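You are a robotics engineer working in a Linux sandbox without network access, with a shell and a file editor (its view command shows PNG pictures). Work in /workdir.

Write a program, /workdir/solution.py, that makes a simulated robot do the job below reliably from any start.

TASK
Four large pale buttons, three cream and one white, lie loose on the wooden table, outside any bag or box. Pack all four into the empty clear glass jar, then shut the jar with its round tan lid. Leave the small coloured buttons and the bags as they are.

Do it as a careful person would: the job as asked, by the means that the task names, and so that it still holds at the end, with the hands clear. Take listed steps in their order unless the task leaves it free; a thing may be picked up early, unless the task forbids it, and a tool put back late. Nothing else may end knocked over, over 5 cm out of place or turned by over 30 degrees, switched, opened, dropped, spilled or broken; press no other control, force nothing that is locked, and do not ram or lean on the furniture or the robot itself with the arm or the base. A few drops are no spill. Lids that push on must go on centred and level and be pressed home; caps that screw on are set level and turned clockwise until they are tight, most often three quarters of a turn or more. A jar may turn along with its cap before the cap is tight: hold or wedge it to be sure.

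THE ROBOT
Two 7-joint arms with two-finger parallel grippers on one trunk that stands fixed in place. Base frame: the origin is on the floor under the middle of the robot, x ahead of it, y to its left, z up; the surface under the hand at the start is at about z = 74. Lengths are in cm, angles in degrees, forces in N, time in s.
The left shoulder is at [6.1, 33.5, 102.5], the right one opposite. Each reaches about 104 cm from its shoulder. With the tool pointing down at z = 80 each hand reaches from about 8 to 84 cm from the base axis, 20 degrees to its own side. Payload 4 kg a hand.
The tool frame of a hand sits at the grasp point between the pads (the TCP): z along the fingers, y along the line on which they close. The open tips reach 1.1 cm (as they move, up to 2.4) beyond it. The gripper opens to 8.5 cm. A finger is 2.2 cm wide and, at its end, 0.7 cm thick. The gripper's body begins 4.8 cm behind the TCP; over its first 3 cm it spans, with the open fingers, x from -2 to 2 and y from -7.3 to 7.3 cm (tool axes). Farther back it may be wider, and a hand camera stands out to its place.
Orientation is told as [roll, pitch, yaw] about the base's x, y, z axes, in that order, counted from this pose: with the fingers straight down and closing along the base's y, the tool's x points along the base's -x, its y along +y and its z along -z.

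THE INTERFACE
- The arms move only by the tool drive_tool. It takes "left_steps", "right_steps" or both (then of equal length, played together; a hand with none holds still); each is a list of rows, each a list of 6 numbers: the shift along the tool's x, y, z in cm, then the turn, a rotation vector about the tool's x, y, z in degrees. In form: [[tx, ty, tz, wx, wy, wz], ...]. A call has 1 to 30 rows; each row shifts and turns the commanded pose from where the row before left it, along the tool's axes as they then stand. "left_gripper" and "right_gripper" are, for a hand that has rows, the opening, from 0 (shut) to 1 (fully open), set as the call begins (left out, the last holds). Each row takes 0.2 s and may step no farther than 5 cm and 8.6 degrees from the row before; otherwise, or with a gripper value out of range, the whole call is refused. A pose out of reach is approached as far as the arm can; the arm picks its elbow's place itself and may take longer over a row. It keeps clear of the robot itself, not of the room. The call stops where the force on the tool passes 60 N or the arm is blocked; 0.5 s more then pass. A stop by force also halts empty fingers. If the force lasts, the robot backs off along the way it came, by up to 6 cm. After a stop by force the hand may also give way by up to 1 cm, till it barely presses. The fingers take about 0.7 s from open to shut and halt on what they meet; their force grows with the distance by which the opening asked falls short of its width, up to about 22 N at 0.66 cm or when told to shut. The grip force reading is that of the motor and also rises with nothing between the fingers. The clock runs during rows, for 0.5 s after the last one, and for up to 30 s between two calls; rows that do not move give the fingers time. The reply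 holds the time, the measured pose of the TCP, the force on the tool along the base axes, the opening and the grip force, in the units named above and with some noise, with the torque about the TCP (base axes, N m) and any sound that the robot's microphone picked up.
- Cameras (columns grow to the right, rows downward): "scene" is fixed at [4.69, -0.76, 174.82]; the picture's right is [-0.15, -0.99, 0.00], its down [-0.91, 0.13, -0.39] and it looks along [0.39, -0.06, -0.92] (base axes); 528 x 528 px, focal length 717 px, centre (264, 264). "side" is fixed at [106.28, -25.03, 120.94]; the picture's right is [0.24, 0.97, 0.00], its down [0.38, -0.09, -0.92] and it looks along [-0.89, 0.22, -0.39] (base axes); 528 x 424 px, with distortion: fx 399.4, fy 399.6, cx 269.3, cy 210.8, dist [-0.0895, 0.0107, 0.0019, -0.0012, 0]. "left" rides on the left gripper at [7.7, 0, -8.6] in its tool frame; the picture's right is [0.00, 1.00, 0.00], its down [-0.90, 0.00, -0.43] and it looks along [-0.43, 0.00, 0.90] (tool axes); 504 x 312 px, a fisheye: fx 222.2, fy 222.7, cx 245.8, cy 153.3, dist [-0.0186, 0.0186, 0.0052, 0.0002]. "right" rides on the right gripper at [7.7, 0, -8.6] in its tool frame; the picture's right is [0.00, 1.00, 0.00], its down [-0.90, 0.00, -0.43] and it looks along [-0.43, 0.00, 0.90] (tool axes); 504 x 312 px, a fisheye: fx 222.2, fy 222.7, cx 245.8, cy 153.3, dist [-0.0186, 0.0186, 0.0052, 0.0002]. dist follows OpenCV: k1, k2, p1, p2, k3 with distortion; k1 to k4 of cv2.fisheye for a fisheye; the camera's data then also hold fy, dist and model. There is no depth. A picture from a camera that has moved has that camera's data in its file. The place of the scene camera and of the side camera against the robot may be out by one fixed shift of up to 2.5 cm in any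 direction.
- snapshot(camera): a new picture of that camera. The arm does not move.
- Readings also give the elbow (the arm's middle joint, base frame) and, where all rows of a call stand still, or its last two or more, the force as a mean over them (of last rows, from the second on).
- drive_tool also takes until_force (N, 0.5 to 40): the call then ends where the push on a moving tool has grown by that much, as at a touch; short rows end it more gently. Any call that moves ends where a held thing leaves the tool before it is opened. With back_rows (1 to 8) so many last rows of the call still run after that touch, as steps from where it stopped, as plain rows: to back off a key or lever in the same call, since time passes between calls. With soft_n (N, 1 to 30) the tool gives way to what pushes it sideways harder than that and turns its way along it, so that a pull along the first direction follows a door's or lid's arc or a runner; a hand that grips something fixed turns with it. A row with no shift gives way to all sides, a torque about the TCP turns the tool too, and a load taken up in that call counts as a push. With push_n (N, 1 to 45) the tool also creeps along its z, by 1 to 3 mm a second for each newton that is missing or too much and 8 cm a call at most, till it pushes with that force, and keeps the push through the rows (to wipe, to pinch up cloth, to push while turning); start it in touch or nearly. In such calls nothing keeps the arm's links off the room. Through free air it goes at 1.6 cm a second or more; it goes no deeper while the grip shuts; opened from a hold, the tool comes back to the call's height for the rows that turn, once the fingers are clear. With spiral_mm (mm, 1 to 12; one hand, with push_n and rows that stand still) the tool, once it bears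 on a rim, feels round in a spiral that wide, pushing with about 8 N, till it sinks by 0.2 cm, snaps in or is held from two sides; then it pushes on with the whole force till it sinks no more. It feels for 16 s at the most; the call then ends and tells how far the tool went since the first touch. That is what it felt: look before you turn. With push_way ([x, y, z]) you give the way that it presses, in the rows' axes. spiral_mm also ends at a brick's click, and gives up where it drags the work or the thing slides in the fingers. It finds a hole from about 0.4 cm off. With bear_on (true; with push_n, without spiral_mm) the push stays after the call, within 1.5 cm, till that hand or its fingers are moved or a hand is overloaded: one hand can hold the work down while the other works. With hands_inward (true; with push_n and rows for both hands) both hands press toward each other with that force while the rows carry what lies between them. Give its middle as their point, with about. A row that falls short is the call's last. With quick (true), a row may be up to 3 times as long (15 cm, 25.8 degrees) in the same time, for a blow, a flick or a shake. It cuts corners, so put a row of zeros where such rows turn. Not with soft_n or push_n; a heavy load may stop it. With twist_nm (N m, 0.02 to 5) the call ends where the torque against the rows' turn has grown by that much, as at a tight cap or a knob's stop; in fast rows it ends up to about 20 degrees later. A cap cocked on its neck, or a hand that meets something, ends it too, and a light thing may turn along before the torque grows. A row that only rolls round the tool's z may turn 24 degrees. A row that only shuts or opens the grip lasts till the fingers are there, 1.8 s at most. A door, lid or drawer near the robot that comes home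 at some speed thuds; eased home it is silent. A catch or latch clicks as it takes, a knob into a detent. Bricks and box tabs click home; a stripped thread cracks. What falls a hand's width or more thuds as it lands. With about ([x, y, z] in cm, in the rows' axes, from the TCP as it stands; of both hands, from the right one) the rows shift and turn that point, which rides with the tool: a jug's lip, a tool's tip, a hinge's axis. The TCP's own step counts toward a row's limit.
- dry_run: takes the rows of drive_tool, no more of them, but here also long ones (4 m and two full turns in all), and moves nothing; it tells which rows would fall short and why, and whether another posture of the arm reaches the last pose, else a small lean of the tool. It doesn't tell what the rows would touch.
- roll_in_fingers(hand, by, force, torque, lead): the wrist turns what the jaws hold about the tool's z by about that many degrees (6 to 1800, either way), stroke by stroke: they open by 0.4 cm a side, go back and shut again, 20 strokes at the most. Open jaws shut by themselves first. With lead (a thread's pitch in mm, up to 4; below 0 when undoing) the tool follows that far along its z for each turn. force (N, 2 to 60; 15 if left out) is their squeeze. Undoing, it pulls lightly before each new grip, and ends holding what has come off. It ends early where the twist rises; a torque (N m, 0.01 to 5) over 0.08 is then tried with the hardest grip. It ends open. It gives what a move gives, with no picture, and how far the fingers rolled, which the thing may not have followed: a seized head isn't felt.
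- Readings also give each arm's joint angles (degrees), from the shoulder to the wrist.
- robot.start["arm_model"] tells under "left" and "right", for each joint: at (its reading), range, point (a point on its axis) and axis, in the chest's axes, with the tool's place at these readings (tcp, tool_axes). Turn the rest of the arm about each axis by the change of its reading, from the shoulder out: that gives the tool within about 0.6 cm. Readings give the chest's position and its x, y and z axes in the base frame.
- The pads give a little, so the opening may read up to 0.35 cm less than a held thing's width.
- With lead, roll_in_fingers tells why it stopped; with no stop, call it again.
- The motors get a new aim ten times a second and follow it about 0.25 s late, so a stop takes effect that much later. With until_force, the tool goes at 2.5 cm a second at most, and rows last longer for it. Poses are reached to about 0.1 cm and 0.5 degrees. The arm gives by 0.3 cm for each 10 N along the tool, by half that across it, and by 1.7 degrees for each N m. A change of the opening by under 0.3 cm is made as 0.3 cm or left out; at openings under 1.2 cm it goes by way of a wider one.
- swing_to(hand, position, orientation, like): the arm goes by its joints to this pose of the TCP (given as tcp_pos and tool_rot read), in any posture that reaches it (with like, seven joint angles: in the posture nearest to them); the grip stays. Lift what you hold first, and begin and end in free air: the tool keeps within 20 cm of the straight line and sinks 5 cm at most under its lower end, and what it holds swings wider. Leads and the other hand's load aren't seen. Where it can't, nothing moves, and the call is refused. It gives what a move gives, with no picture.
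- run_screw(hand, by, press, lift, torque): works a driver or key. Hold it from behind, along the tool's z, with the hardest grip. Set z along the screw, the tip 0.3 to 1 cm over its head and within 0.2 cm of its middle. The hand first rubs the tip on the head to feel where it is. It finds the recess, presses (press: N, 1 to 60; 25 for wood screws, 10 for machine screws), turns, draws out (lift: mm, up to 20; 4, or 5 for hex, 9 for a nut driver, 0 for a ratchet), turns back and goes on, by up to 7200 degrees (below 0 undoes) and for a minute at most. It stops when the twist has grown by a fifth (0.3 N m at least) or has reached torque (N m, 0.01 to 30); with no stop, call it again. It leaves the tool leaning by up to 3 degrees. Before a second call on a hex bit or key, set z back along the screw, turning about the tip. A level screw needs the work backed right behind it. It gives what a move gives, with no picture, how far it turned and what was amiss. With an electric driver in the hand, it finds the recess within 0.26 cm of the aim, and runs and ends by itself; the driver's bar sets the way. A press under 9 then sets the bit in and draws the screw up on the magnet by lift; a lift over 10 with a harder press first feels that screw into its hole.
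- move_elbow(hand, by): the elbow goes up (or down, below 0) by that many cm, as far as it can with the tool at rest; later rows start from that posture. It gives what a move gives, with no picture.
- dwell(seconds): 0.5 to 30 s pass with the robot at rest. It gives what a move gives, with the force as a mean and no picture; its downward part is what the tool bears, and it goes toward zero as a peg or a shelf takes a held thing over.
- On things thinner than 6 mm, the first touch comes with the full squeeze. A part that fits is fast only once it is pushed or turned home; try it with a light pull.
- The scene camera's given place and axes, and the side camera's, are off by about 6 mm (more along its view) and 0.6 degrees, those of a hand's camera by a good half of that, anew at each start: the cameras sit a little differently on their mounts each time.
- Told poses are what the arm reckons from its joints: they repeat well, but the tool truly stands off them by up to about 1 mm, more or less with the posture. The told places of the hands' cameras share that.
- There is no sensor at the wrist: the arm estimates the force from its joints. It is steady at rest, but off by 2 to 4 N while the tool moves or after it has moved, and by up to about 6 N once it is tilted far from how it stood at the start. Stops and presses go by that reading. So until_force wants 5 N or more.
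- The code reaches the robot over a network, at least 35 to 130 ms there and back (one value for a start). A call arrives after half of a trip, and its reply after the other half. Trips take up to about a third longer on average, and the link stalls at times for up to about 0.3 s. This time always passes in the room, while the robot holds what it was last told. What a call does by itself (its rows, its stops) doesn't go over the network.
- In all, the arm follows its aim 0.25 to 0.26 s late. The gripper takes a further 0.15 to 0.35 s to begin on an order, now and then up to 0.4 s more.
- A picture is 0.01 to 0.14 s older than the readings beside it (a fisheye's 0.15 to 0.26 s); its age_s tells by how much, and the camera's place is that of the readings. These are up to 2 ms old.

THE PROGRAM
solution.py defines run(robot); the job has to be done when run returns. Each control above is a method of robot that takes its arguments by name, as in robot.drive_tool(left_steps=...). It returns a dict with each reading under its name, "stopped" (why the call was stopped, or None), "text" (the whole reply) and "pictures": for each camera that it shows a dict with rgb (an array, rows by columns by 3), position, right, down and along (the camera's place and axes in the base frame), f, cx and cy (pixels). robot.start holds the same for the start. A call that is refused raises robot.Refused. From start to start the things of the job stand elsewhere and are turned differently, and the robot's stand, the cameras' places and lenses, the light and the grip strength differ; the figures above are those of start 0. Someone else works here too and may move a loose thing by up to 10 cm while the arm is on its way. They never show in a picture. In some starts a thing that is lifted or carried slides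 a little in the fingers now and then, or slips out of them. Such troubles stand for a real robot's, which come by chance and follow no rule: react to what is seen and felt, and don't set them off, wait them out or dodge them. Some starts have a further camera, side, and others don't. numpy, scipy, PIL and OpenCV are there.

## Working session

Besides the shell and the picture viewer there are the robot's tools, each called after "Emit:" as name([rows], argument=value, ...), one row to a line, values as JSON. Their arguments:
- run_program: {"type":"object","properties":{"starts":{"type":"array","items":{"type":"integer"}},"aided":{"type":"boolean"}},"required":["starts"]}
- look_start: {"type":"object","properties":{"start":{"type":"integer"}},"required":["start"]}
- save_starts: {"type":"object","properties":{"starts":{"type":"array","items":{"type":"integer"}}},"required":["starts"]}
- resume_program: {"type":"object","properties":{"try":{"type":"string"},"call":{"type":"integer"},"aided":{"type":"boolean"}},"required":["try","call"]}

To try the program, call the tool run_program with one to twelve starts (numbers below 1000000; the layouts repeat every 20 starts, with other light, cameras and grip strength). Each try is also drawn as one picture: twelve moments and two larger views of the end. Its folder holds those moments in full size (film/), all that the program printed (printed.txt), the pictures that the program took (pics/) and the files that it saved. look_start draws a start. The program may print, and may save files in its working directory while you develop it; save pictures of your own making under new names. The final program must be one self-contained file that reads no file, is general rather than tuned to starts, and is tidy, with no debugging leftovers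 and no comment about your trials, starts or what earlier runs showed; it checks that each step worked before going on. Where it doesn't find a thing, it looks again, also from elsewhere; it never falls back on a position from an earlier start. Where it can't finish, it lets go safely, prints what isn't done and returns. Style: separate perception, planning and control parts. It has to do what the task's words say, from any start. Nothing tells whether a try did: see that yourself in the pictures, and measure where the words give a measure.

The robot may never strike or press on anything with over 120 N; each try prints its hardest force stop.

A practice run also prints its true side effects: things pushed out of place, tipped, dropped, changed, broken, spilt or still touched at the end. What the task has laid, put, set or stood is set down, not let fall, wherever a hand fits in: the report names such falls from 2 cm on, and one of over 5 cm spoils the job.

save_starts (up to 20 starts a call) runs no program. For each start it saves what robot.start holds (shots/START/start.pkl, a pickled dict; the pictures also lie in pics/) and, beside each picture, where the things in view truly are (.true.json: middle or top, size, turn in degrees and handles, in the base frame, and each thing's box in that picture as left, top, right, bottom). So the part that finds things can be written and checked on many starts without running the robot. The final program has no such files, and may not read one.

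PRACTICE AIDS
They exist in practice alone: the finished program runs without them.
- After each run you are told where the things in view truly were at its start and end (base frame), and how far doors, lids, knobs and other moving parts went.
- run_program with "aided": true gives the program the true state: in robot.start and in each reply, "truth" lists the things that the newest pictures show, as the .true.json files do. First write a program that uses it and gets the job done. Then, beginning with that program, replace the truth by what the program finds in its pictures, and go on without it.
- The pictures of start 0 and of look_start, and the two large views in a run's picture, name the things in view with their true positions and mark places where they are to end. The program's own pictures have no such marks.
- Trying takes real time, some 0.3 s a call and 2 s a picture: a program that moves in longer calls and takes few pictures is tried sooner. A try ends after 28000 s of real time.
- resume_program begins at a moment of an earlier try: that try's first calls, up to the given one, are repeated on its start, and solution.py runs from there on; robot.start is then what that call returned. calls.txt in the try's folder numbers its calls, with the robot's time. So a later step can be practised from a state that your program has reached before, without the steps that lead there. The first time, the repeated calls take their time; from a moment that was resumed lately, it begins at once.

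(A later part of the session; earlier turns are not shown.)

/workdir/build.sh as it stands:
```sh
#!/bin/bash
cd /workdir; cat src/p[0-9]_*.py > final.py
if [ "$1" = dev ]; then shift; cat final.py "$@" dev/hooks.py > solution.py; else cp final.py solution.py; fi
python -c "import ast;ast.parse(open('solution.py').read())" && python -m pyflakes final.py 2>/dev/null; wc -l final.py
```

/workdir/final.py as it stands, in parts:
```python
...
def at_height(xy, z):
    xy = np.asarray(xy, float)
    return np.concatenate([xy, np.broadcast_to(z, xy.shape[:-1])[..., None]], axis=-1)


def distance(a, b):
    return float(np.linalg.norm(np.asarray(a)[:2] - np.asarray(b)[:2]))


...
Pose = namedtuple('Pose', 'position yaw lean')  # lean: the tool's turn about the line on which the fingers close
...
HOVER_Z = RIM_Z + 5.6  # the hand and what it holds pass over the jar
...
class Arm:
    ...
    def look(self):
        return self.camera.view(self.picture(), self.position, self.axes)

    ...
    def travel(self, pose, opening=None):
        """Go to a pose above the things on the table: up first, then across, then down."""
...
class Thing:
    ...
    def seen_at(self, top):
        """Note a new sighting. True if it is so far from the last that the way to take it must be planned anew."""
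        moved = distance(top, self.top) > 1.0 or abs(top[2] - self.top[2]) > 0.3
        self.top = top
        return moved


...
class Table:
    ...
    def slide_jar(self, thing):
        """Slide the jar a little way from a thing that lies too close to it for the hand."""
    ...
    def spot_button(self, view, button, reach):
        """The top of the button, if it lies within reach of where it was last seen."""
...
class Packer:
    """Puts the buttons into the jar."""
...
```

```bash
cd /workdir; python dev/sum.py 015; grep -n "^ *= \|< Table.spot_button\|Packer.pinch\|left the tool\|op0\.[1-9]" runs/015_start3/trace.txt | cut -c1-190 | sed 's/Thing//g; s/Table\.//; s/Packer\.//'
cat > dev/s2.py <<'E'

# ---- development only: slide the jar up to a button first
_prun = Packer.run
def _scen(self):
    table = self.table
    button = min(table.buttons, key=lambda b: distance(b.xy, table.jar))
    arm = min(table.arms, key=lambda a: a.parked)
    arm.travel(Pose(at_height(button.xy, HOVER_Z), arm.yaw, 0)); button.seen_at(table.spot_button(arm.look(), button, 5))
    G = globals(); keep = G['roomier_place']
    G['roomier_place'] = lambda jar, *a: button.xy + 5.15 * (jar - button.xy) / distance(jar, button.xy)
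    table.slide_jar(button)
    G['roomier_place'] = keep
    _prun(self)
Packer.run = _scen
E
./build.sh dev dev/s2.py
```

```text
015_start3 | 67:swing 79:SLIP[40.27,-11.7,92.69] 79:survey0 120:Packer.pinch=False 127:Packer.pinch=False 129:jar_shows=False 138:Packer.pinch=False 145:Packer.pinch=False 187:Closer.press=False 200:Closer.seat=False | n 1 1 2 2 | a 3.70 7.29 7.70 10.10
19:= jar [34.8  3.6] lid [ 39.75 -13.25  76.  ] buttons ([66.45  2.24 74.4 ], [ 45.15 -13.16  74.4 ], [ 40.85 -11.38  74.4 ]) packed 0+0
38:  < spot_button [66.43  1.78 74.4 ]
45:    < spot_button [66.46  2.04 74.4 ]
46:    > pinch left Pose[66.46  2.04 76.29 22.59  0.  ] 0.22
51:    < pinch True
88:  < spot_button [ 45.27 -13.07  74.4 ]
93:    < spot_button [ 45.27 -13.2   74.4 ]
94:    > pinch left Pose[ 45.27 -13.2   76.29 179.82   0.  ] 0.22
99:    < pinch True
140:  < spot_button [ 40.53 -11.65  76.6 ]
148:  < spot_button [ 40.36 -11.7   76.6 ]
153:    < spot_button [ 40.33 -11.69  76.6 ]
154:    > pinch right Pose[ 40.33 -11.69  78.49 -17.61   0.  ] 0.50
159:    < pinch True
162:    #79 drive r t336 [40.27, -11.7, 92.69] [-0.1, -0.2, -17.6] F[1.2, -0.4, -0.7] op0.00 j7 110 the held thing left the tool; the comman ['heard: thud']
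181:= jar [34.87  3.69] lid [ 39.75 -13.25  76.  ] buttons ([40.67 -9.42 74.4 ], [43.8 -5.  74.4]) packed 2+0
189:  < spot_button [44.  -5.  74.4]
194:    < spot_button [44.2 -4.8 74.4]
195:    > pinch left Pose[44.2  -4.8  76.29  4.29  0.  ] 0.22
199:      #102 drive l t372 [44.34, -4.85, 76.42] [0.0, 0.1, 4.3] F[-0.3, -1.5, 2.9] op0.41 j7 98  
200:    < pinch True
203:    #103 drive l t374 [44.28, -4.87, 92.67] [0.0, 0.2, 4.3] F[0.2, -0.8, 0.3] op0.36 j7 105  
205:      #104 drive l t376 [40.77, 4.09, 92.68] [0.0, 0.1, 3.8] F[0.1, -1.4, -0.5] op0.36 j7 107  
210:    #106 drive l t378 [34.59, 3.65, 91.13] [0.0, 0.0, 3.8] F[2.8, -0.7, -0.1] op0.36 j7 100  
211:    #107 drive l t381 [34.64, 3.66, 85.84] [0.0, 0.0, 3.8] F[1.5, -0.5, 1.3] op0.36 j7 95  
237:  < spot_button [40.71 -9.89 75.78]
245:  < spot_button [40.66 -9.89 75.78]
250:    < spot_button [40.84 -9.79 75.78]
251:    > pinch left Pose[40.84 -9.79 77.66 -1.55  0.  ] 0.50
254:    < pinch False
264:  < spot_button [40.7  -9.83 75.78]
269:    < spot_button [40.77 -9.58 75.78]
270:    > pinch left Pose[40.77 -9.58 77.66 48.63  0.  ] 0.56
273:    < pinch False
293:  < spot_button [40.72 -9.78 75.78]
298:    < spot_button [40.53 -9.52 75.78]
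299:    > pinch left Pose[40.53 -9.52 77.66 98.7   0.  ] 0.62
302:    < pinch False
310:  < spot_button [40.62 -9.9  75.78]
315:    < spot_button [40.84 -9.95 75.78]
316:    > pinch left Pose[ 40.84  -9.95  77.66 -31.45   0.  ] 0.68
319:    < pinch False
327:  < spot_button [40.67 -9.84 75.78]
332:    < spot_button [40.83 -9.7  75.78]
333:    > pinch left Pose[40.83 -9.7  77.66 18.52  0.  ] 0.74
338:    < pinch True
1361 final.py
```

Emit:
run_program(starts=[2,5], aided=true)

```text
start 2: the program ran to its end; ended at 278 s after 155 calls; force stops 0; side effects: none; picture: runs/016_start2/film.png
truly, at the start (base frame, cm): large button middle [54.8, -10.1, 74.2], turned 104.0 degrees; glass storage jar middle [48.7, 1.6, 80.6], turned -143.0 degrees; large button middle [24.7, 2.3, 74.2], turned 98.0 degrees; large button middle [21.6, 8.7, 74.2], turned -118.0 degrees; large button middle [25.4, 25.9, 74.2], turned -105.0 degrees; lid middle [40.0, -23.0, 75.0], turned 90.0 degrees
truly, at the end (base frame, cm): large button middle [51.9, -0.9, 74.8], turned 79.0 degrees; glass storage jar middle [50.8, -2.1, 80.6], turned -143.0 degrees; large button middle [49.9, -0.4, 74.6], turned 85.0 degrees; large button middle [48.5, -2.6, 74.6], turned -38.0 degrees; large button middle [51.6, -2.5, 74.6], turned -38.0 degrees; sack of offcuts middle [66.0, 52.8, 85.4], turned 90.0 degrees
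A button slipped out of the fingers.
The buttons are in the jar and its lid is pressed home.

start 5: the program ran to its end; ended at 274 s after 165 calls; force stops 0; side effects: none; picture: runs/016_start5/film.png
truly, at the start (base frame, cm): large button middle [57.9, -18.3, 74.2], turned 61.0 degrees; glass storage jar middle [53.0, -7.9, 80.6], turned -92.0 degrees; large button middle [40.1, -31.7, 74.2], turned -10.0 degrees; large button middle [40.0, 31.8, 74.2], turned 37.0 degrees; large button middle [52.5, -0.9, 74.2], turned -3.0 degrees; lid middle [40.0, -23.0, 75.0], turned 90.0 degrees
truly, at the end (base frame, cm): large button middle [53.1, -7.6, 74.6], turned 80.0 degrees; glass storage jar middle [53.1, -9.6, 80.6], turned -92.0 degrees; large button middle [53.1, -9.7, 74.6], turned -12.0 degrees; large button middle [53.3, -9.4, 75.0], turned 44.0 degrees; large button middle [51.4, -7.5, 74.8], turned -13.0 degrees; sack of offcuts middle [66.0, 52.8, 85.4], turned 90.0 degrees
The buttons are in the jar and its lid is pressed home.
```

```bash
cd /workdir; python dev/sum.py 016; sed -n '228,256p;332,345p' runs/015_start3/trace.txt | cut -c1-170 | grep -v "> spot"; awk '/> Closer.next_step/{f=1} f' runs/015_start3/trace.txt | grep -v "> spot\|> fit\|^ \[" | cut -c1-175 | head -75
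```

```text
016_start2 | 19:slide_jarThing[ 54.77 -10.2 74.4 ] 84:SLIP[52.14,-5.54,85.79] 88:slide_jarThing[ 54.37 -10.2 74.4 ] | n 1 2 3 3 | a 3.64 7.27 14.69
016_start5 | 21:slide_jarThing[52.42 -0.95 74.4 ] 92:slide_jarThing[52.49 -0.96 74.4 ] | n 1 2 2 2 | a 4.27 8.32 7.63 11.90
    < Packer.count_in None
  < Packer.deliver None
< Packer.next_step True
> Packer.next_step 
  #113 drive l t388 [40.59, -9.44, 92.73] [-0.1, -0.2, -1.0] F[0.5, -0.5, 0.4] op3.41 j7 104  
  pic 31 l[40.5, -9.7, 76.2] g[34.8, 3.7, 80.6] l[33.6, 1.4, 74.6] l[34.2, 3.6, 75.8] l[34.8, 3.6, 74.6] l[40.1, -12.3, 75.0]
  > jar_shows view31 [34.68  3.69]
  < jar_shows True
  > Table.spot_button  view31 Thing[40.67 -9.42 74.4 ] 13.00
  < Table.spot_button [40.71 -9.89 75.78]
< Packer.next_step False
> Packer.next_step 
  #115 drive l t389 [40.74, -9.86, 92.67] [-0.2, -0.2, -1.4] F[-0.9, -0.1, 1.0] op3.41 j7 105  
  pic 32 l[40.5, -9.7, 76.2] g[34.8, 3.7, 80.6] l[33.6, 1.4, 74.6] l[34.2, 3.6, 75.8] l[34.8, 3.6, 74.6] l[40.1, -12.3, 75.0]
  > jar_shows view32 [34.68  3.69]
  < jar_shows True
  > Table.spot_button  view32 Thing[40.71 -9.89 75.78] 13.00
  < Table.spot_button [40.66 -9.89 75.78]
  > Packer.pick  left Thing[40.66 -9.89 75.78] Pose[40.71 -9.89 77.66 -1.55  0.  ]
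    #117 drive l t394 [40.71, -9.79, 80.73] [-0.2, -0.2, -1.4] F[0.8, -1.5, 1.4] op3.41 j7 100  
    pic 33 l[40.5, -9.7, 76.2] g[34.8, 3.7, 80.6] l[33.6, 1.4, 74.6] l[34.2, 3.6, 75.8] l[34.8, 3.6, 74.6] l[40.1, -12.3, 75.0]
    > Table.spot_button  view33 Thing[40.66 -9.89 75.78] 1.50
    < Table.spot_button [40.84 -9.79 75.78]
    > Packer.pinch left Pose[40.84 -9.79 77.66 -1.55  0.  ] 0.50
      #119 drive l t396 [40.84, -9.72, 78.91] [0.2, 0.1, -1.7] F[0.2, -1.8, 1.3] op3.41 j7 99  
      #120 drive l t398 [40.9, -9.81, 78.33] [-0.1, 0.0, -1.7] F[1.2, -0.2, 0.9] op3.41 j7 99 the force on the tool changed by as much 
    < Packer.pinch False
  < Packer.pick False
< Packer.next_step False
    < Table.spot_button [40.83 -9.7  75.78]
    > Packer.pinch left Pose[40.83 -9.7  77.66 18.52  0.  ] 0.74
      #151 drive l t457 [40.72, -9.67, 78.91] [0.0, 0.1, 18.6] F[0.0, -2.0, 2.0] op3.41 j7 82  
      #152 drive l t459 [40.8, -9.73, 78.31] [-0.5, 0.0, 18.6] F[0.3, -1.8, 1.0] op3.41 j7 82 the force on the tool changed by as much 
      #153 drive l t460 [40.75, -9.75, 78.35] [0.6, 0.0, 18.6] F[0.2, -2.0, 0.6] op3.41 j7 82  
      #154 drive l t461 [40.84, -9.7, 78.45] [0.3, 0.0, 18.7] F[0.7, -3.0, 2.4] op2.09 j7 82  
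    < Packer.pinch True
  < Packer.pick True
  > Packer.deliver  left
    #155 drive l t463 [40.82, -9.75, 92.64] [0.2, -0.1, 18.6] F[0.3, -1.0, 0.7] op2.09 j7 88  
    > Table.visit_jar  left
      #156 drive l t466 [40.71, 5.04, 92.63] [0.0, 0.1, 13.7] F[0.8, -2.9, 1.1] op2.09 j7 101  
      pic 44 l[40.5, 5.0, 90.4] g[34.8, 3.7, 80.6] l[33.6, 1.4, 74.6] l[34.2, 3.6, 75.8] l[34.8, 3.6, 74.6] l[40.0, -11.6, 75.0]
      > fit_rim view44 [34.8   3.59]
> Closer.next_step 
  #165 drive l t476 [39.7, -13.28, 92.58] [0.2, 0.2, -4.5] F[1.1, -0.6, 0.7] op8.52 j7 108  
  pic 47 l[33.1, 5.0, 75.5] g[34.8, 3.7, 80.6] l[33.6, 1.4, 74.6] l[33.0, 3.6, 75.4] l[34.9, 3.6, 74.6] l[40.0, -11.6, 75.0]
  < spot_lid ([ 39.97 -11.74  75.74], [-0.  0.  1.], 0.99, False)
< Closer.next_step False
> Closer.next_step 
  #167 drive l t478 [39.87, -11.74, 92.65] [0.1, 0.1, -3.5] F[1.5, -1.2, -0.3] op8.52 j7 106  
  pic 48 l[33.1, 5.0, 75.5] g[34.8, 3.7, 80.6] l[33.6, 1.4, 74.6] l[33.0, 3.6, 75.4] l[34.9, 3.6, 74.6] l[40.0, -11.6, 75.0]
  < spot_lid ([ 39.96 -11.75  75.67], [-0.  0.  1.], 0.90, False)
  > jar_shows view48 [34.7   3.59]
  < jar_shows True
  > Closer.pick  left Pose[ 39.97 -11.74  76.05  -3.31   0.  ]
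    #169 drive l t484 [39.92, -11.75, 79.08] [0.1, 0.2, -3.6] F[0.6, -1.6, 1.2] op8.52 j7 101  
    pic 49 l[33.1, 5.0, 75.5] g[34.8, 3.7, 80.6] l[33.6, 1.4, 74.6] l[33.0, 3.6, 75.4] l[34.9, 3.6, 74.6] l[40.0, -11.6, 75.0]
    < spot_lid ([ 40.   -11.66  75.83], [ 0. -0.  1.], 0.89, False)
    #171 drive l t486 [40.0, -11.68, 78.46] [0.1, 0.1, -3.5] F[1.7, -1.8, 1.0] op8.52 j7 101  
    #172 drive l t488 [40.03, -11.68, 76.06] [0.1, 0.1, -3.6] F[-0.3, -1.9, 0.5] op8.52 j7 100  
    #173 drive l t490 [40.02, -11.68, 76.09] [0.1, 0.2, -3.2] F[0.4, -1.3, 1.2] op7.99 j7 100  
  < Closer.pick ([ 40.   -11.66  75.83], [ 0. -0.  1.], 0.89, False)
  > Closer.deliver  left
    #174 drive l t492 [39.94, -11.63, 92.69] [-0.1, 0.0, -3.2] F[1.7, -0.3, -0.7] op7.97 j7 106  
    > Table.visit_jar  left (0)
      #175 drive l t495 [40.6, 2.97, 92.69] [-0.1, 0.0, -6.1] F[0.5, -0.4, -0.2] op7.97 j7 115  
      pic 50 l[33.1, 5.0, 75.5] g[34.8, 3.7, 80.6] l[33.6, 1.4, 74.6] l[33.0, 3.6, 75.4] l[34.9, 3.6, 74.6] l[40.6, 3.0, 91.6]
      < fit_rim [34.71  3.69]
    < Table.visit_jar view50
    > Closer.seat left view50 [34.71  3.69]
      < fit_held_lid ([40.29  3.02 92.48], [-0.34  0.04  0.94], 0.75, False)
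      #177 drive l t496 [35.03, 3.69, 91.04] [0.2, 19.6, -6.1] F[1.1, -1.6, 0.8] op7.97 j7 120  
      #178 drive l t498 [35.06, 3.64, 89.95] [-0.3, 20.0, -6.3] F[0.7, -0.5, 1.7] op7.97 j7 120  
      #179 drive l t501 [34.99, 3.61, 88.89] [-0.3, 20.0, -6.3] F[0.5, -0.5, 1.4] op7.92 j7 120 the force on the tool changed by as much 
      pic 51 l[33.2, 5.0, 75.5] g[34.9, 3.7, 80.6] l[33.7, 1.4, 74.6] l[33.0, 3.6, 75.5] l[34.9, 3.6, 74.6] l[34.6, 3.7, 87.9]
      < fit_held_lid ([34.51  3.66 88.69], [ 0.07 -0.01  1.  ], 0.97, False)
    < Closer.seat True
    #181 drive l t502 [35.11, 3.6, 88.88] [-0.3, 20.0, -6.3] F[0.2, -1.2, 1.1] op8.52 j7 120  
  < Closer.deliver None
< Closer.next_step True
> Closer.next_step 
  #182 drive l t504 [35.12, 3.61, 92.7] [0.2, 20.0, -6.1] F[0.3, -1.0, 0.1] op8.52 j7 121  
  #183 drive l t505 [34.7, 3.69, 92.75] [0.0, -0.3, 3.8] F[2.2, -1.7, -0.4] op8.52 j7 102  
  pic 52 l[33.2, 5.0, 75.5] g[34.8, 3.7, 80.6] l[33.7, 1.4, 74.6] l[33.0, 3.6, 75.5] l[34.9, 3.6, 74.6] l[34.5, 3.8, 87.8]
  < spot_lid ([34.29  3.73 88.44], [ 0. -0.  1.], 0.78, False)
  > Closer.press  left
    #185 drive l t507 [34.71, 3.69, 92.73] [0.0, -0.2, 3.8] F[2.1, -1.6, -0.6] op0.00 j7 102  
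    #186 drive l t508 [34.28, 3.77, 92.32] [0.0, -0.2, 3.8] F[2.0, -1.1, 0.6] op0.00 j7 102  
    #187 drive l t510 [34.28, 3.7, 91.45] [0.0, -0.2, 3.8] F[1.0, -1.0, 2.7] op0.00 j7 101 the force on the tool changed by as much 
  < Closer.press False
  #188 drive l t511 [34.29, 3.73, 92.69] [0.0, -0.2, 3.8] F[1.2, -1.7, 0.7] op0.00 j7 102  
  #189 drive l t513 [34.72, 3.7, 92.65] [0.0, -0.2, 3.8] F[0.6, -2.0, 0.5] op8.52 j7 102  
  > Closer.pick  left Pose[34.71  3.69 88.4   3.68  0.  ]
    #190 drive l t514 [34.27, 3.76, 91.37] [0.0, -0.2, 3.8] F[1.8, -1.5, 1.6] op8.52 j7 101  
    pic 53 l[33.2, 5.0, 75.5] g[34.8, 3.7, 80.6] l[33.7, 1.4, 74.6] l[33.0, 3.6, 75.5] l[34.9, 3.6, 74.6] l[34.5, 3.8, 87.8]
    < spot_lid ([34.21  3.73 88.47], [ 0. -0.  1.], 0.78, False)
    #192 drive l t516 [34.25, 3.75, 90.81] [0.0, -0.2, 3.8] F[2.4, -1.0, 1.4] op8.52 j7 100  
    #193 drive l t518 [34.2, 3.75, 88.42] [0.0, -0.2, 3.8] F[1.2, -1.0, 0.7] op8.52 j7 98  
    #194 drive l t520 [34.26, 3.72, 88.48] [0.0, 0.0, 3.5] F[0.3, -1.1, 2.6] op7.99 j7 99  
  < Closer.pick ([34.21  3.73 88.47], [ 0. -0.  1.], 0.78, False)
  > Closer.deliver  left
    #195 drive l t521 [34.22, 3.71, 92.66] [0.0, 0.1, 3.5] F[0.8, -2.3, -1.4] op7.99 j7 102  
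    > Table.visit_jar  left (0)
      #196 drive l t523 [40.69, 4.09, 92.66] [0.1, 0.1, 3.5] F[-0.2, -2.2, -0.8] op7.99 j7 109  
      pic 54 l[33.2, 5.0, 75.5] g[34.8, 3.7, 80.6] l[33.7, 1.4, 74.6] l[33.0, 3.6, 75.5] l[34.9, 3.6, 74.6] l[41.0, 4.1, 92.0]
      < fit_rim [34.71  3.68]
    < Table.visit_jar view54
    > Closer.seat left view54 [34.71  3.68]
      < fit_held_lid ([40.77  4.07 93.01], [-0.34 -0.02  0.94], 0.67, False)
      #198 drive l t525 [34.56, 3.65, 90.63] [0.1, 20.3, 3.6] F[1.7, -0.3, 0.5] op7.99 j7 114  
      #199 drive l t526 [34.51, 3.68, 89.62] [0.1, 20.2, 3.6] F[1.0, -1.9, 1.1] op7.99 j7 114  
      #200 drive l t528 [34.51, 3.65, 88.89] [0.1, 20.2, 3.6] F[1.5, -2.0, 2.1] op7.99 j7 114 the force on the tool changed by as much 
      pic 55 l[33.2, 5.0, 75.5] g[34.8, 3.7, 80.6] l[33.7, 1.4, 74.6] l[33.0, 3.6, 75.5] l[34.9, 3.6, 74.6] l[34.5, 3.7, 88.2]
      < fit_held_lid ([34.46  3.65 88.84], [0.34 0.02 0.94], 0.77, False)
    < Closer.seat False
    #202 drive l t530 [34.49, 3.68, 92.76] [0.1, 20.2, 3.6] F[0.1, -1.0, -0.5] op7.99 j7 114  
    > Table.visit_jar  left (20.14)
      #203 drive l t532 [42.27, 4.17, 92.7] [0.1, 20.2, 3.6] F[0.6, -1.9, 0.1] op7.99 j7 120  
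```

```bash
cd /workdir && ls && ls runs | tail -30 && wc -l src/*.py && cat build.sh
```

```text
build.sh
cam.py
dev
explib.py
final.py
mont.py
pics
runs
shots
solution.py
src
start0
v
viewlog.py
006_start5
007_start3
007_start5
007_start8
007_start9
008_start10
008_start14
008_start15
008_start17
009_start4
009_start6
010_start0
010_start1
010_start10
010_start14
011_start1
012_start1
013_start0
013_start11
013_start12
013_start13
013_start16
013_start18
013_start19
013_start7
014_start2
014_start3
015_start3
016_start2
016_start5
  155 src/a_aided.py
  115 src/a_head.py
   29 src/p0_head.py
   69 src/p1_view.py
  119 src/p2_circle.py
   48 src/p3_lid.py
  184 src/p4_find.py
  225 src/p5_plan.py
  177 src/p6_arm.py
  510 src/p7_job.py
 1631 total
#!/bin/bash
cd /workdir; cat src/p[0-9]_*.py > final.py
if [ "$1" = dev ]; then shift; cat final.py "$@" dev/hooks.py > solution.py; else cp final.py solution.py; fi
python -c "import ast;ast.parse(open('solution.py').read())" && python -m pyflakes final.py 2>/dev/null; wc -l final.py
```

```bash
cd /workdir && cat src/p0_head.py src/p1_view.py src/p2_circle.py src/p3_lid.py
```

```text
"""Pack the four loose pale buttons into the glass jar and press its lid home.

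Lengths are in cm, angles in degrees and forces in N, in the robot's base frame.
"""
from collections import namedtuple

import cv2
import numpy as np
from scipy.ndimage import gaussian_filter1d, map_coordinates, maximum_filter
from scipy.spatial.transform import Rotation

TABLE_Z = 74.0
WORKSPACE = np.array([[12.0, -66.0], [100.0, 58.0]])
BUTTON_COUNT = 4
BUTTON_RADIUS, BUTTON_HEIGHT = 1.03, 0.4
JAR_RADIUS, JAR_HEIGHT = 4.0, 13.1
LID_RADIUS, PLUG_RADIUS, LID_HEIGHT, LID_FLANGE = 3.95, 3.65, 2.0, 1.25
BUTTON_Z = TABLE_Z + BUTTON_HEIGHT / 2
RIM_Z = TABLE_Z + JAR_HEIGHT
LID_Z = TABLE_Z + LID_HEIGHT
SHUT_Z = RIM_Z + LID_FLANGE

FULL_OPENING = 8.53
PAD_WIDTH, PAD_THICKNESS, PAD_INSET = 2.1, 0.75, 0.1


def tip_reach(opening):
    """How far the fingertips reach beyond the TCP."""
    return float(np.interp(opening, [0, 2.0, 3.3, 6.0, 8.0, FULL_OPENING], [2.38, 2.38, 2.3, 1.9, 1.3, 1.1]))


# ---------------------------------------------------------------- perception

Circle = namedtuple('Circle', 'centre radius support')
Edge = namedtuple('Edge', 'weights least')  # what the inside has more of in red, green and blue; least contrast

BUTTON_EDGE = Edge((0.0, 0.0, 1.0), 0.15)
LID_EDGE = Edge((0.0, 0.2, 1.0), 0.08)
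RIM_EDGE = Edge((-0.6, -0.4, 0.0), 0.03)
PAD_EDGE = Edge((-0.6, -0.4, 0.0), 0.15)
ANY_EDGE = Edge(None, 0.08)


def directions(count):
    angles = np.arange(count) * 2 * np.pi / count
    return np.stack([np.cos(angles), np.sin(angles)], axis=1)


def grid(low, high, cell):
    return np.stack(np.meshgrid(*(np.arange(a, b + cell / 2, cell) for a, b in zip(low, high)), indexing='ij'), axis=-1)


def at_height(xy, z):
    xy = np.asarray(xy, float)
    return np.concatenate([xy, np.broadcast_to(z, xy.shape[:-1])[..., None]], axis=-1)


def distance(a, b):
    return float(np.linalg.norm(np.asarray(a)[:2] - np.asarray(b)[:2]))


class View:
    """A picture, as logarithms of its colours, with the model of its camera."""

    def __init__(self, picture):
        self.picture = picture
        self.image = np.log(np.asarray(picture['rgb'], np.float32) + 12)
        self.position = np.array(picture['position'], float)
        self.axes = np.array([picture['right'], picture['down'], picture['along']], float)

    def project(self, points):
        """Columns and rows of the points; NaN for those that the picture cannot show."""
        lens = self.picture
        x, y, z = np.moveaxis((points - self.position) @ self.axes.T, -1, 0)
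        off_axis = np.arctan2(np.hypot(x, y), z)
        if lens.get('model') == 'fisheye':
            bent = off_axis * np.polyval(np.r_[lens['dist'][::-1], 1.0], off_axis ** 2)
            scale = bent / np.maximum(np.hypot(x, y), 1e-9)
            x, y, shown = x * scale, y * scale, off_axis < 1.08
        else:
            x, y, shown = x / np.maximum(z, 1e-6), y / np.maximum(z, 1e-6), off_axis < 0.8
            if lens.get('dist') is not None:
                k1, k2, p1, p2, k3 = lens['dist']
                r2 = x * x + y * y
                scale = 1 + r2 * (k1 + r2 * (k2 + r2 * k3))
                x, y = (x * scale + 2 * p1 * x * y + p2 * (r2 + 2 * x * x),
                        y * scale + p1 * (r2 + 2 * y * y) + 2 * p2 * x * y)
        pixels = np.stack([lens['f'] * x + lens['cx'], lens.get('fy', lens['f']) * y + lens['cy']], axis=-1)
        return np.where(shown[..., None], pixels, np.nan)

    def sample(self, points):
        """The log colours at a two-dimensional array of points; NaN where out of sight."""
        pixels = np.nan_to_num(self.project(points), nan=-9.0).astype(np.float32)
        return cv2.remap(self.image, pixels, None, cv2.INTER_LINEAR,
                         borderMode=cv2.BORDER_CONSTANT, borderValue=(np.nan,) * 3)

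    def pixel_size(self, point):
        return float(np.linalg.norm(point - self.position)) / self.picture['f']


class Plan:
    """A rectangle of a level plane as one camera sees it, drawn as from straight above."""

    def __init__(self, view, low, high, z, cell):
        self.view, self.z, self.cell = view, z, cell
        self.points = grid(low, high, cell)
        self.colours = view.sample(at_height(self.points, z))

    def shifted(self, layer, offset):
        """The layer's value at this offset from every cell."""
        shift = np.float32([[1, 0, offset[1] / self.cell], [0, 1, offset[0] / self.cell]])
        return cv2.warpAffine(layer, shift, layer.shape[1::-1], flags=cv2.INTER_LINEAR | cv2.WARP_INVERSE_MAP,
                              borderMode=cv2.BORDER_CONSTANT, borderValue=(np.nan,) * 3)

    def ring(self, layer, radius, count):
        return np.stack([self.shifted(layer, radius * way) for way in directions(count)])

    def outline(self, weights, radius, gap, count):
        """For every cell as a circle's middle and every direction: inside less outside."""
        layer = self.colours @ np.float32(weights)
        return self.ring(layer, radius - gap, count) - self.ring(layer, radius + gap, count)


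def peaks(score, points, spacing, least):
    """The local maxima of a map as (score, place), the best first."""
    score = np.nan_to_num(score, nan=-9.0)
    rows, columns = np.nonzero((score == maximum_filter(score, spacing)) & (score > least))
    return sorted(((float(score[i, j]), points[i, j]) for i, j in zip(rows, columns)), key=lambda peak: -peak[0])


def edge_step(view, points, normals, terms, spreads, edge, pixels):
    """One robust step of fitting an outline to the edges within so many pixels of its points.

    terms tell how far each unknown moves each point along its normal. Returns the change of
    the unknowns and the share of the points that then lie on an edge.
    """
    pixel = view.pixel_size(points.mean(axis=0))
    steps = np.arange(-pixels - 3, pixels + 3.1, 0.25)
    profile = np.exp(view.sample(points[:, None] + pixel * steps[None, :, None] * normals[:, None]))
    fall = -12 * gaussian_filter1d(profile, 3.5, axis=1, order=1) / profile.mean(axis=(1, 2))[:, None, None]
    fall = np.nan_to_num(np.linalg.norm(fall, axis=2) if edge.weights is None else fall @ np.asarray(edge.weights))
    best = (fall * np.exp(-0.5 * (steps / pixels) ** 2)).argmax(axis=1)
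    offsets, strength = pixel * steps[best], fall[np.arange(len(best)), best]
    trust = np.clip(strength / edge.least - 0.5, 0, 1)
    change, stiffness = np.zeros(len(spreads)), np.diag((pixel / np.asarray(spreads)) ** 2)
    for scale in (pixels, 1.5, 0.9, 0.7):
        weight = trust / (1 + ((offsets - terms @ change) / (scale * pixel)) ** 2) ** 2
        change = np.linalg.solve(terms.T * weight @ terms + stiffness, terms.T @ (weight * offsets))
    return change, float(np.mean((np.abs(offsets - terms @ change) < pixel) & (strength > edge.least)))


def fit_circle(view, xy, z, radius, edge):
    """Fit a level circle to the edge that runs near the given one."""
    ways = directions(72)
    state = np.r_[xy[:2], radius]
    for pixels in (4, 2.5, 2):
        points = at_height(state[:2] + state[2] * ways, z)
        change, support = edge_step(view, points, at_height(ways, 0.0), np.c_[ways, np.ones(len(ways))],
                                    (1, 1, 1), edge, pixels)
        state = state + change
    return Circle(state[:2], state[2], support)


def outline_normals(view, points, tangents):
    """Unit vectors square to the outline and to the line of sight."""
    normals = np.cross(tangents, points - view.position)
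    return normals / np.linalg.norm(normals, axis=-1, keepdims=True)


def fit_rigid(view, points, tangents, pivot, spreads, edge, reaches):
    """The shift, and the turn about the pivot, that lay an outline on the picture's edges."""
    shift, turn = np.zeros(3), Rotation.identity()
    for pixels in reaches:
        levers = turn.apply(points - pivot)
        moved = pivot + shift + levers
        normals = outline_normals(view, moved, turn.apply(tangents))
        change, support = edge_step(view, moved, normals, np.c_[normals, np.cross(levers, normals)],
                                    spreads, edge, pixels)
        shift, turn = shift + change[:3], Rotation.from_rotvec(change[3:]) * turn
    return shift, turn, support


def pad_outline(opening):
    """Points and tangents, in the tool's axes, of the finger pads' outline as the hand camera sees it."""
    half, tip, side = opening / 2, tip_reach(opening) - PAD_INSET, PAD_WIDTH / 2
    corners = np.array([[side, half + PAD_THICKNESS, tip - 0.7], [side, half + PAD_THICKNESS, tip],
                        [side, half, tip], [-side, half, tip], [-side, half, tip - 2.8]])
    points, tangents = [], []
    for first, last, count in zip(corners, corners[1:], (4, 8, 12, 14)):
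        points += [first + share * (last - first) for share in np.linspace(0.2, 0.8, count)]
        tangents += [first - last] * count
    mirror = np.array([1, -1, 1])
    return np.vstack([points, points * mirror]), np.vstack([tangents, tangents * -mirror])


class HandCamera:
    """A hand's camera: its mount in the tool's axes, first as told, then as the fingers show it."""

    def __init__(self, picture, tcp, axes):
        told = View(picture)
        self.place, self.axes = (told.position - tcp) @ axes, told.axes @ axes
        self.calibrated = False

    def view(self, picture, tcp, axes):
        view = View(picture)
        view.position, view.axes = tcp + axes @ self.place, self.axes @ axes.T
        return view

    def calibrate(self, pictures, opening):
        """Fit the mount to pictures of the same fingers before different grounds."""
        blend = {**pictures[0], 'rgb': np.mean([picture['rgb'] for picture in pictures], axis=0)}
        view = self.view(blend, np.zeros(3), np.eye(3))
        shift, turn, support = fit_rigid(view, *pad_outline(opening), self.place,
                                         (0.8, 0.8, 0.8, 0.006, 1e-5, 0.006), PAD_EDGE, (10, 6, 3, 2, 2))
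        if support > 0.7:
            self.place, self.axes = self.place - turn.inv().apply(shift), self.axes @ turn.as_matrix()
            self.calibrated = True


LidPose = namedtuple('LidPose', 'top axis support upturned')


def lid_outline(view, top, upturned):
    """Points and tangents of a level lid's top edge, and of its flange's lower edge where that shows."""
    ways = at_height(directions(90), 0.0)
    if upturned:
        return top + PLUG_RADIUS * ways, np.cross([0, 0, 1], ways)
    facing = ways @ (view.position - top) > LID_RADIUS + 1.0
    points = top + LID_RADIUS * np.vstack([ways, ways[facing] - [0, 0, LID_FLANGE / LID_RADIUS]])
    return points, np.cross([0, 0, 1], np.vstack([ways, ways[facing]]))


def fit_lid(view, top, shifts, tilts, upturned=False):
    """The lid's pose near a level one with its top at this point; it may be shifted and tilted as listed."""
    points, tangents = lid_outline(view, top, upturned)
    gap = 1.5 * view.pixel_size(top)
    best = (-1.0, None, None)
    for tilt in tilts:
        turn = Rotation.from_rotvec(tilt, degrees=True)
        tried = top + shifts[:, None] + turn.apply(points - top)
        across = gap * outline_normals(view, tried, turn.apply(tangents))
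        contrast = np.linalg.norm(view.sample(tried + across) - view.sample(tried - across), axis=2)
        scores = np.nan_to_num(np.tanh(contrast / 0.25)).mean(axis=1)
        if scores.max() > best[0]:
            best = (scores.max(), top + shifts[scores.argmax()], turn)
    _, middle, turn = best
    shift, more, support = fit_rigid(view, middle + turn.apply(points - top), turn.apply(tangents), middle,
                                     (0.5, 0.5, 0.5, 0.005, 0.005, 1e-5), ANY_EDGE, (3, 2, 2))
    return LidPose(middle + shift, (more * turn).apply([0, 0, 1]), support, upturned)


def lattice(*ranges):
    return np.stack(np.meshgrid(*ranges, indexing='ij'), axis=-1).reshape(-1, len(ranges))


def fit_held_lid(view, tcp, axes):
    """The pose of the lid in the fingers, where it may have slid or swung between the pads."""
    shifts = lattice(np.arange(-1.2, 1.21, 0.1), [0.0], np.arange(-0.6, 1.81, 0.15)) @ axes.T
    return fit_lid(view, tcp, shifts, np.arange(-20, 21, 4)[:, None] * axes[:, 1])


def fit_offered_lid(view, gap):
    """The pose of a lid held out this far before a hand, in axes in which the fingers point down from the origin."""
    shifts = lattice(np.arange(-0.6, 0.61, 0.15), np.arange(-1.2, 1.21, 0.15), np.arange(-0.6, 1.21, 0.3))
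    return fit_lid(view, np.array([0, 0, -gap]), shifts, np.arange(-15, 16, 5)[:, None] * np.array([1.0, 0, 0]))
```

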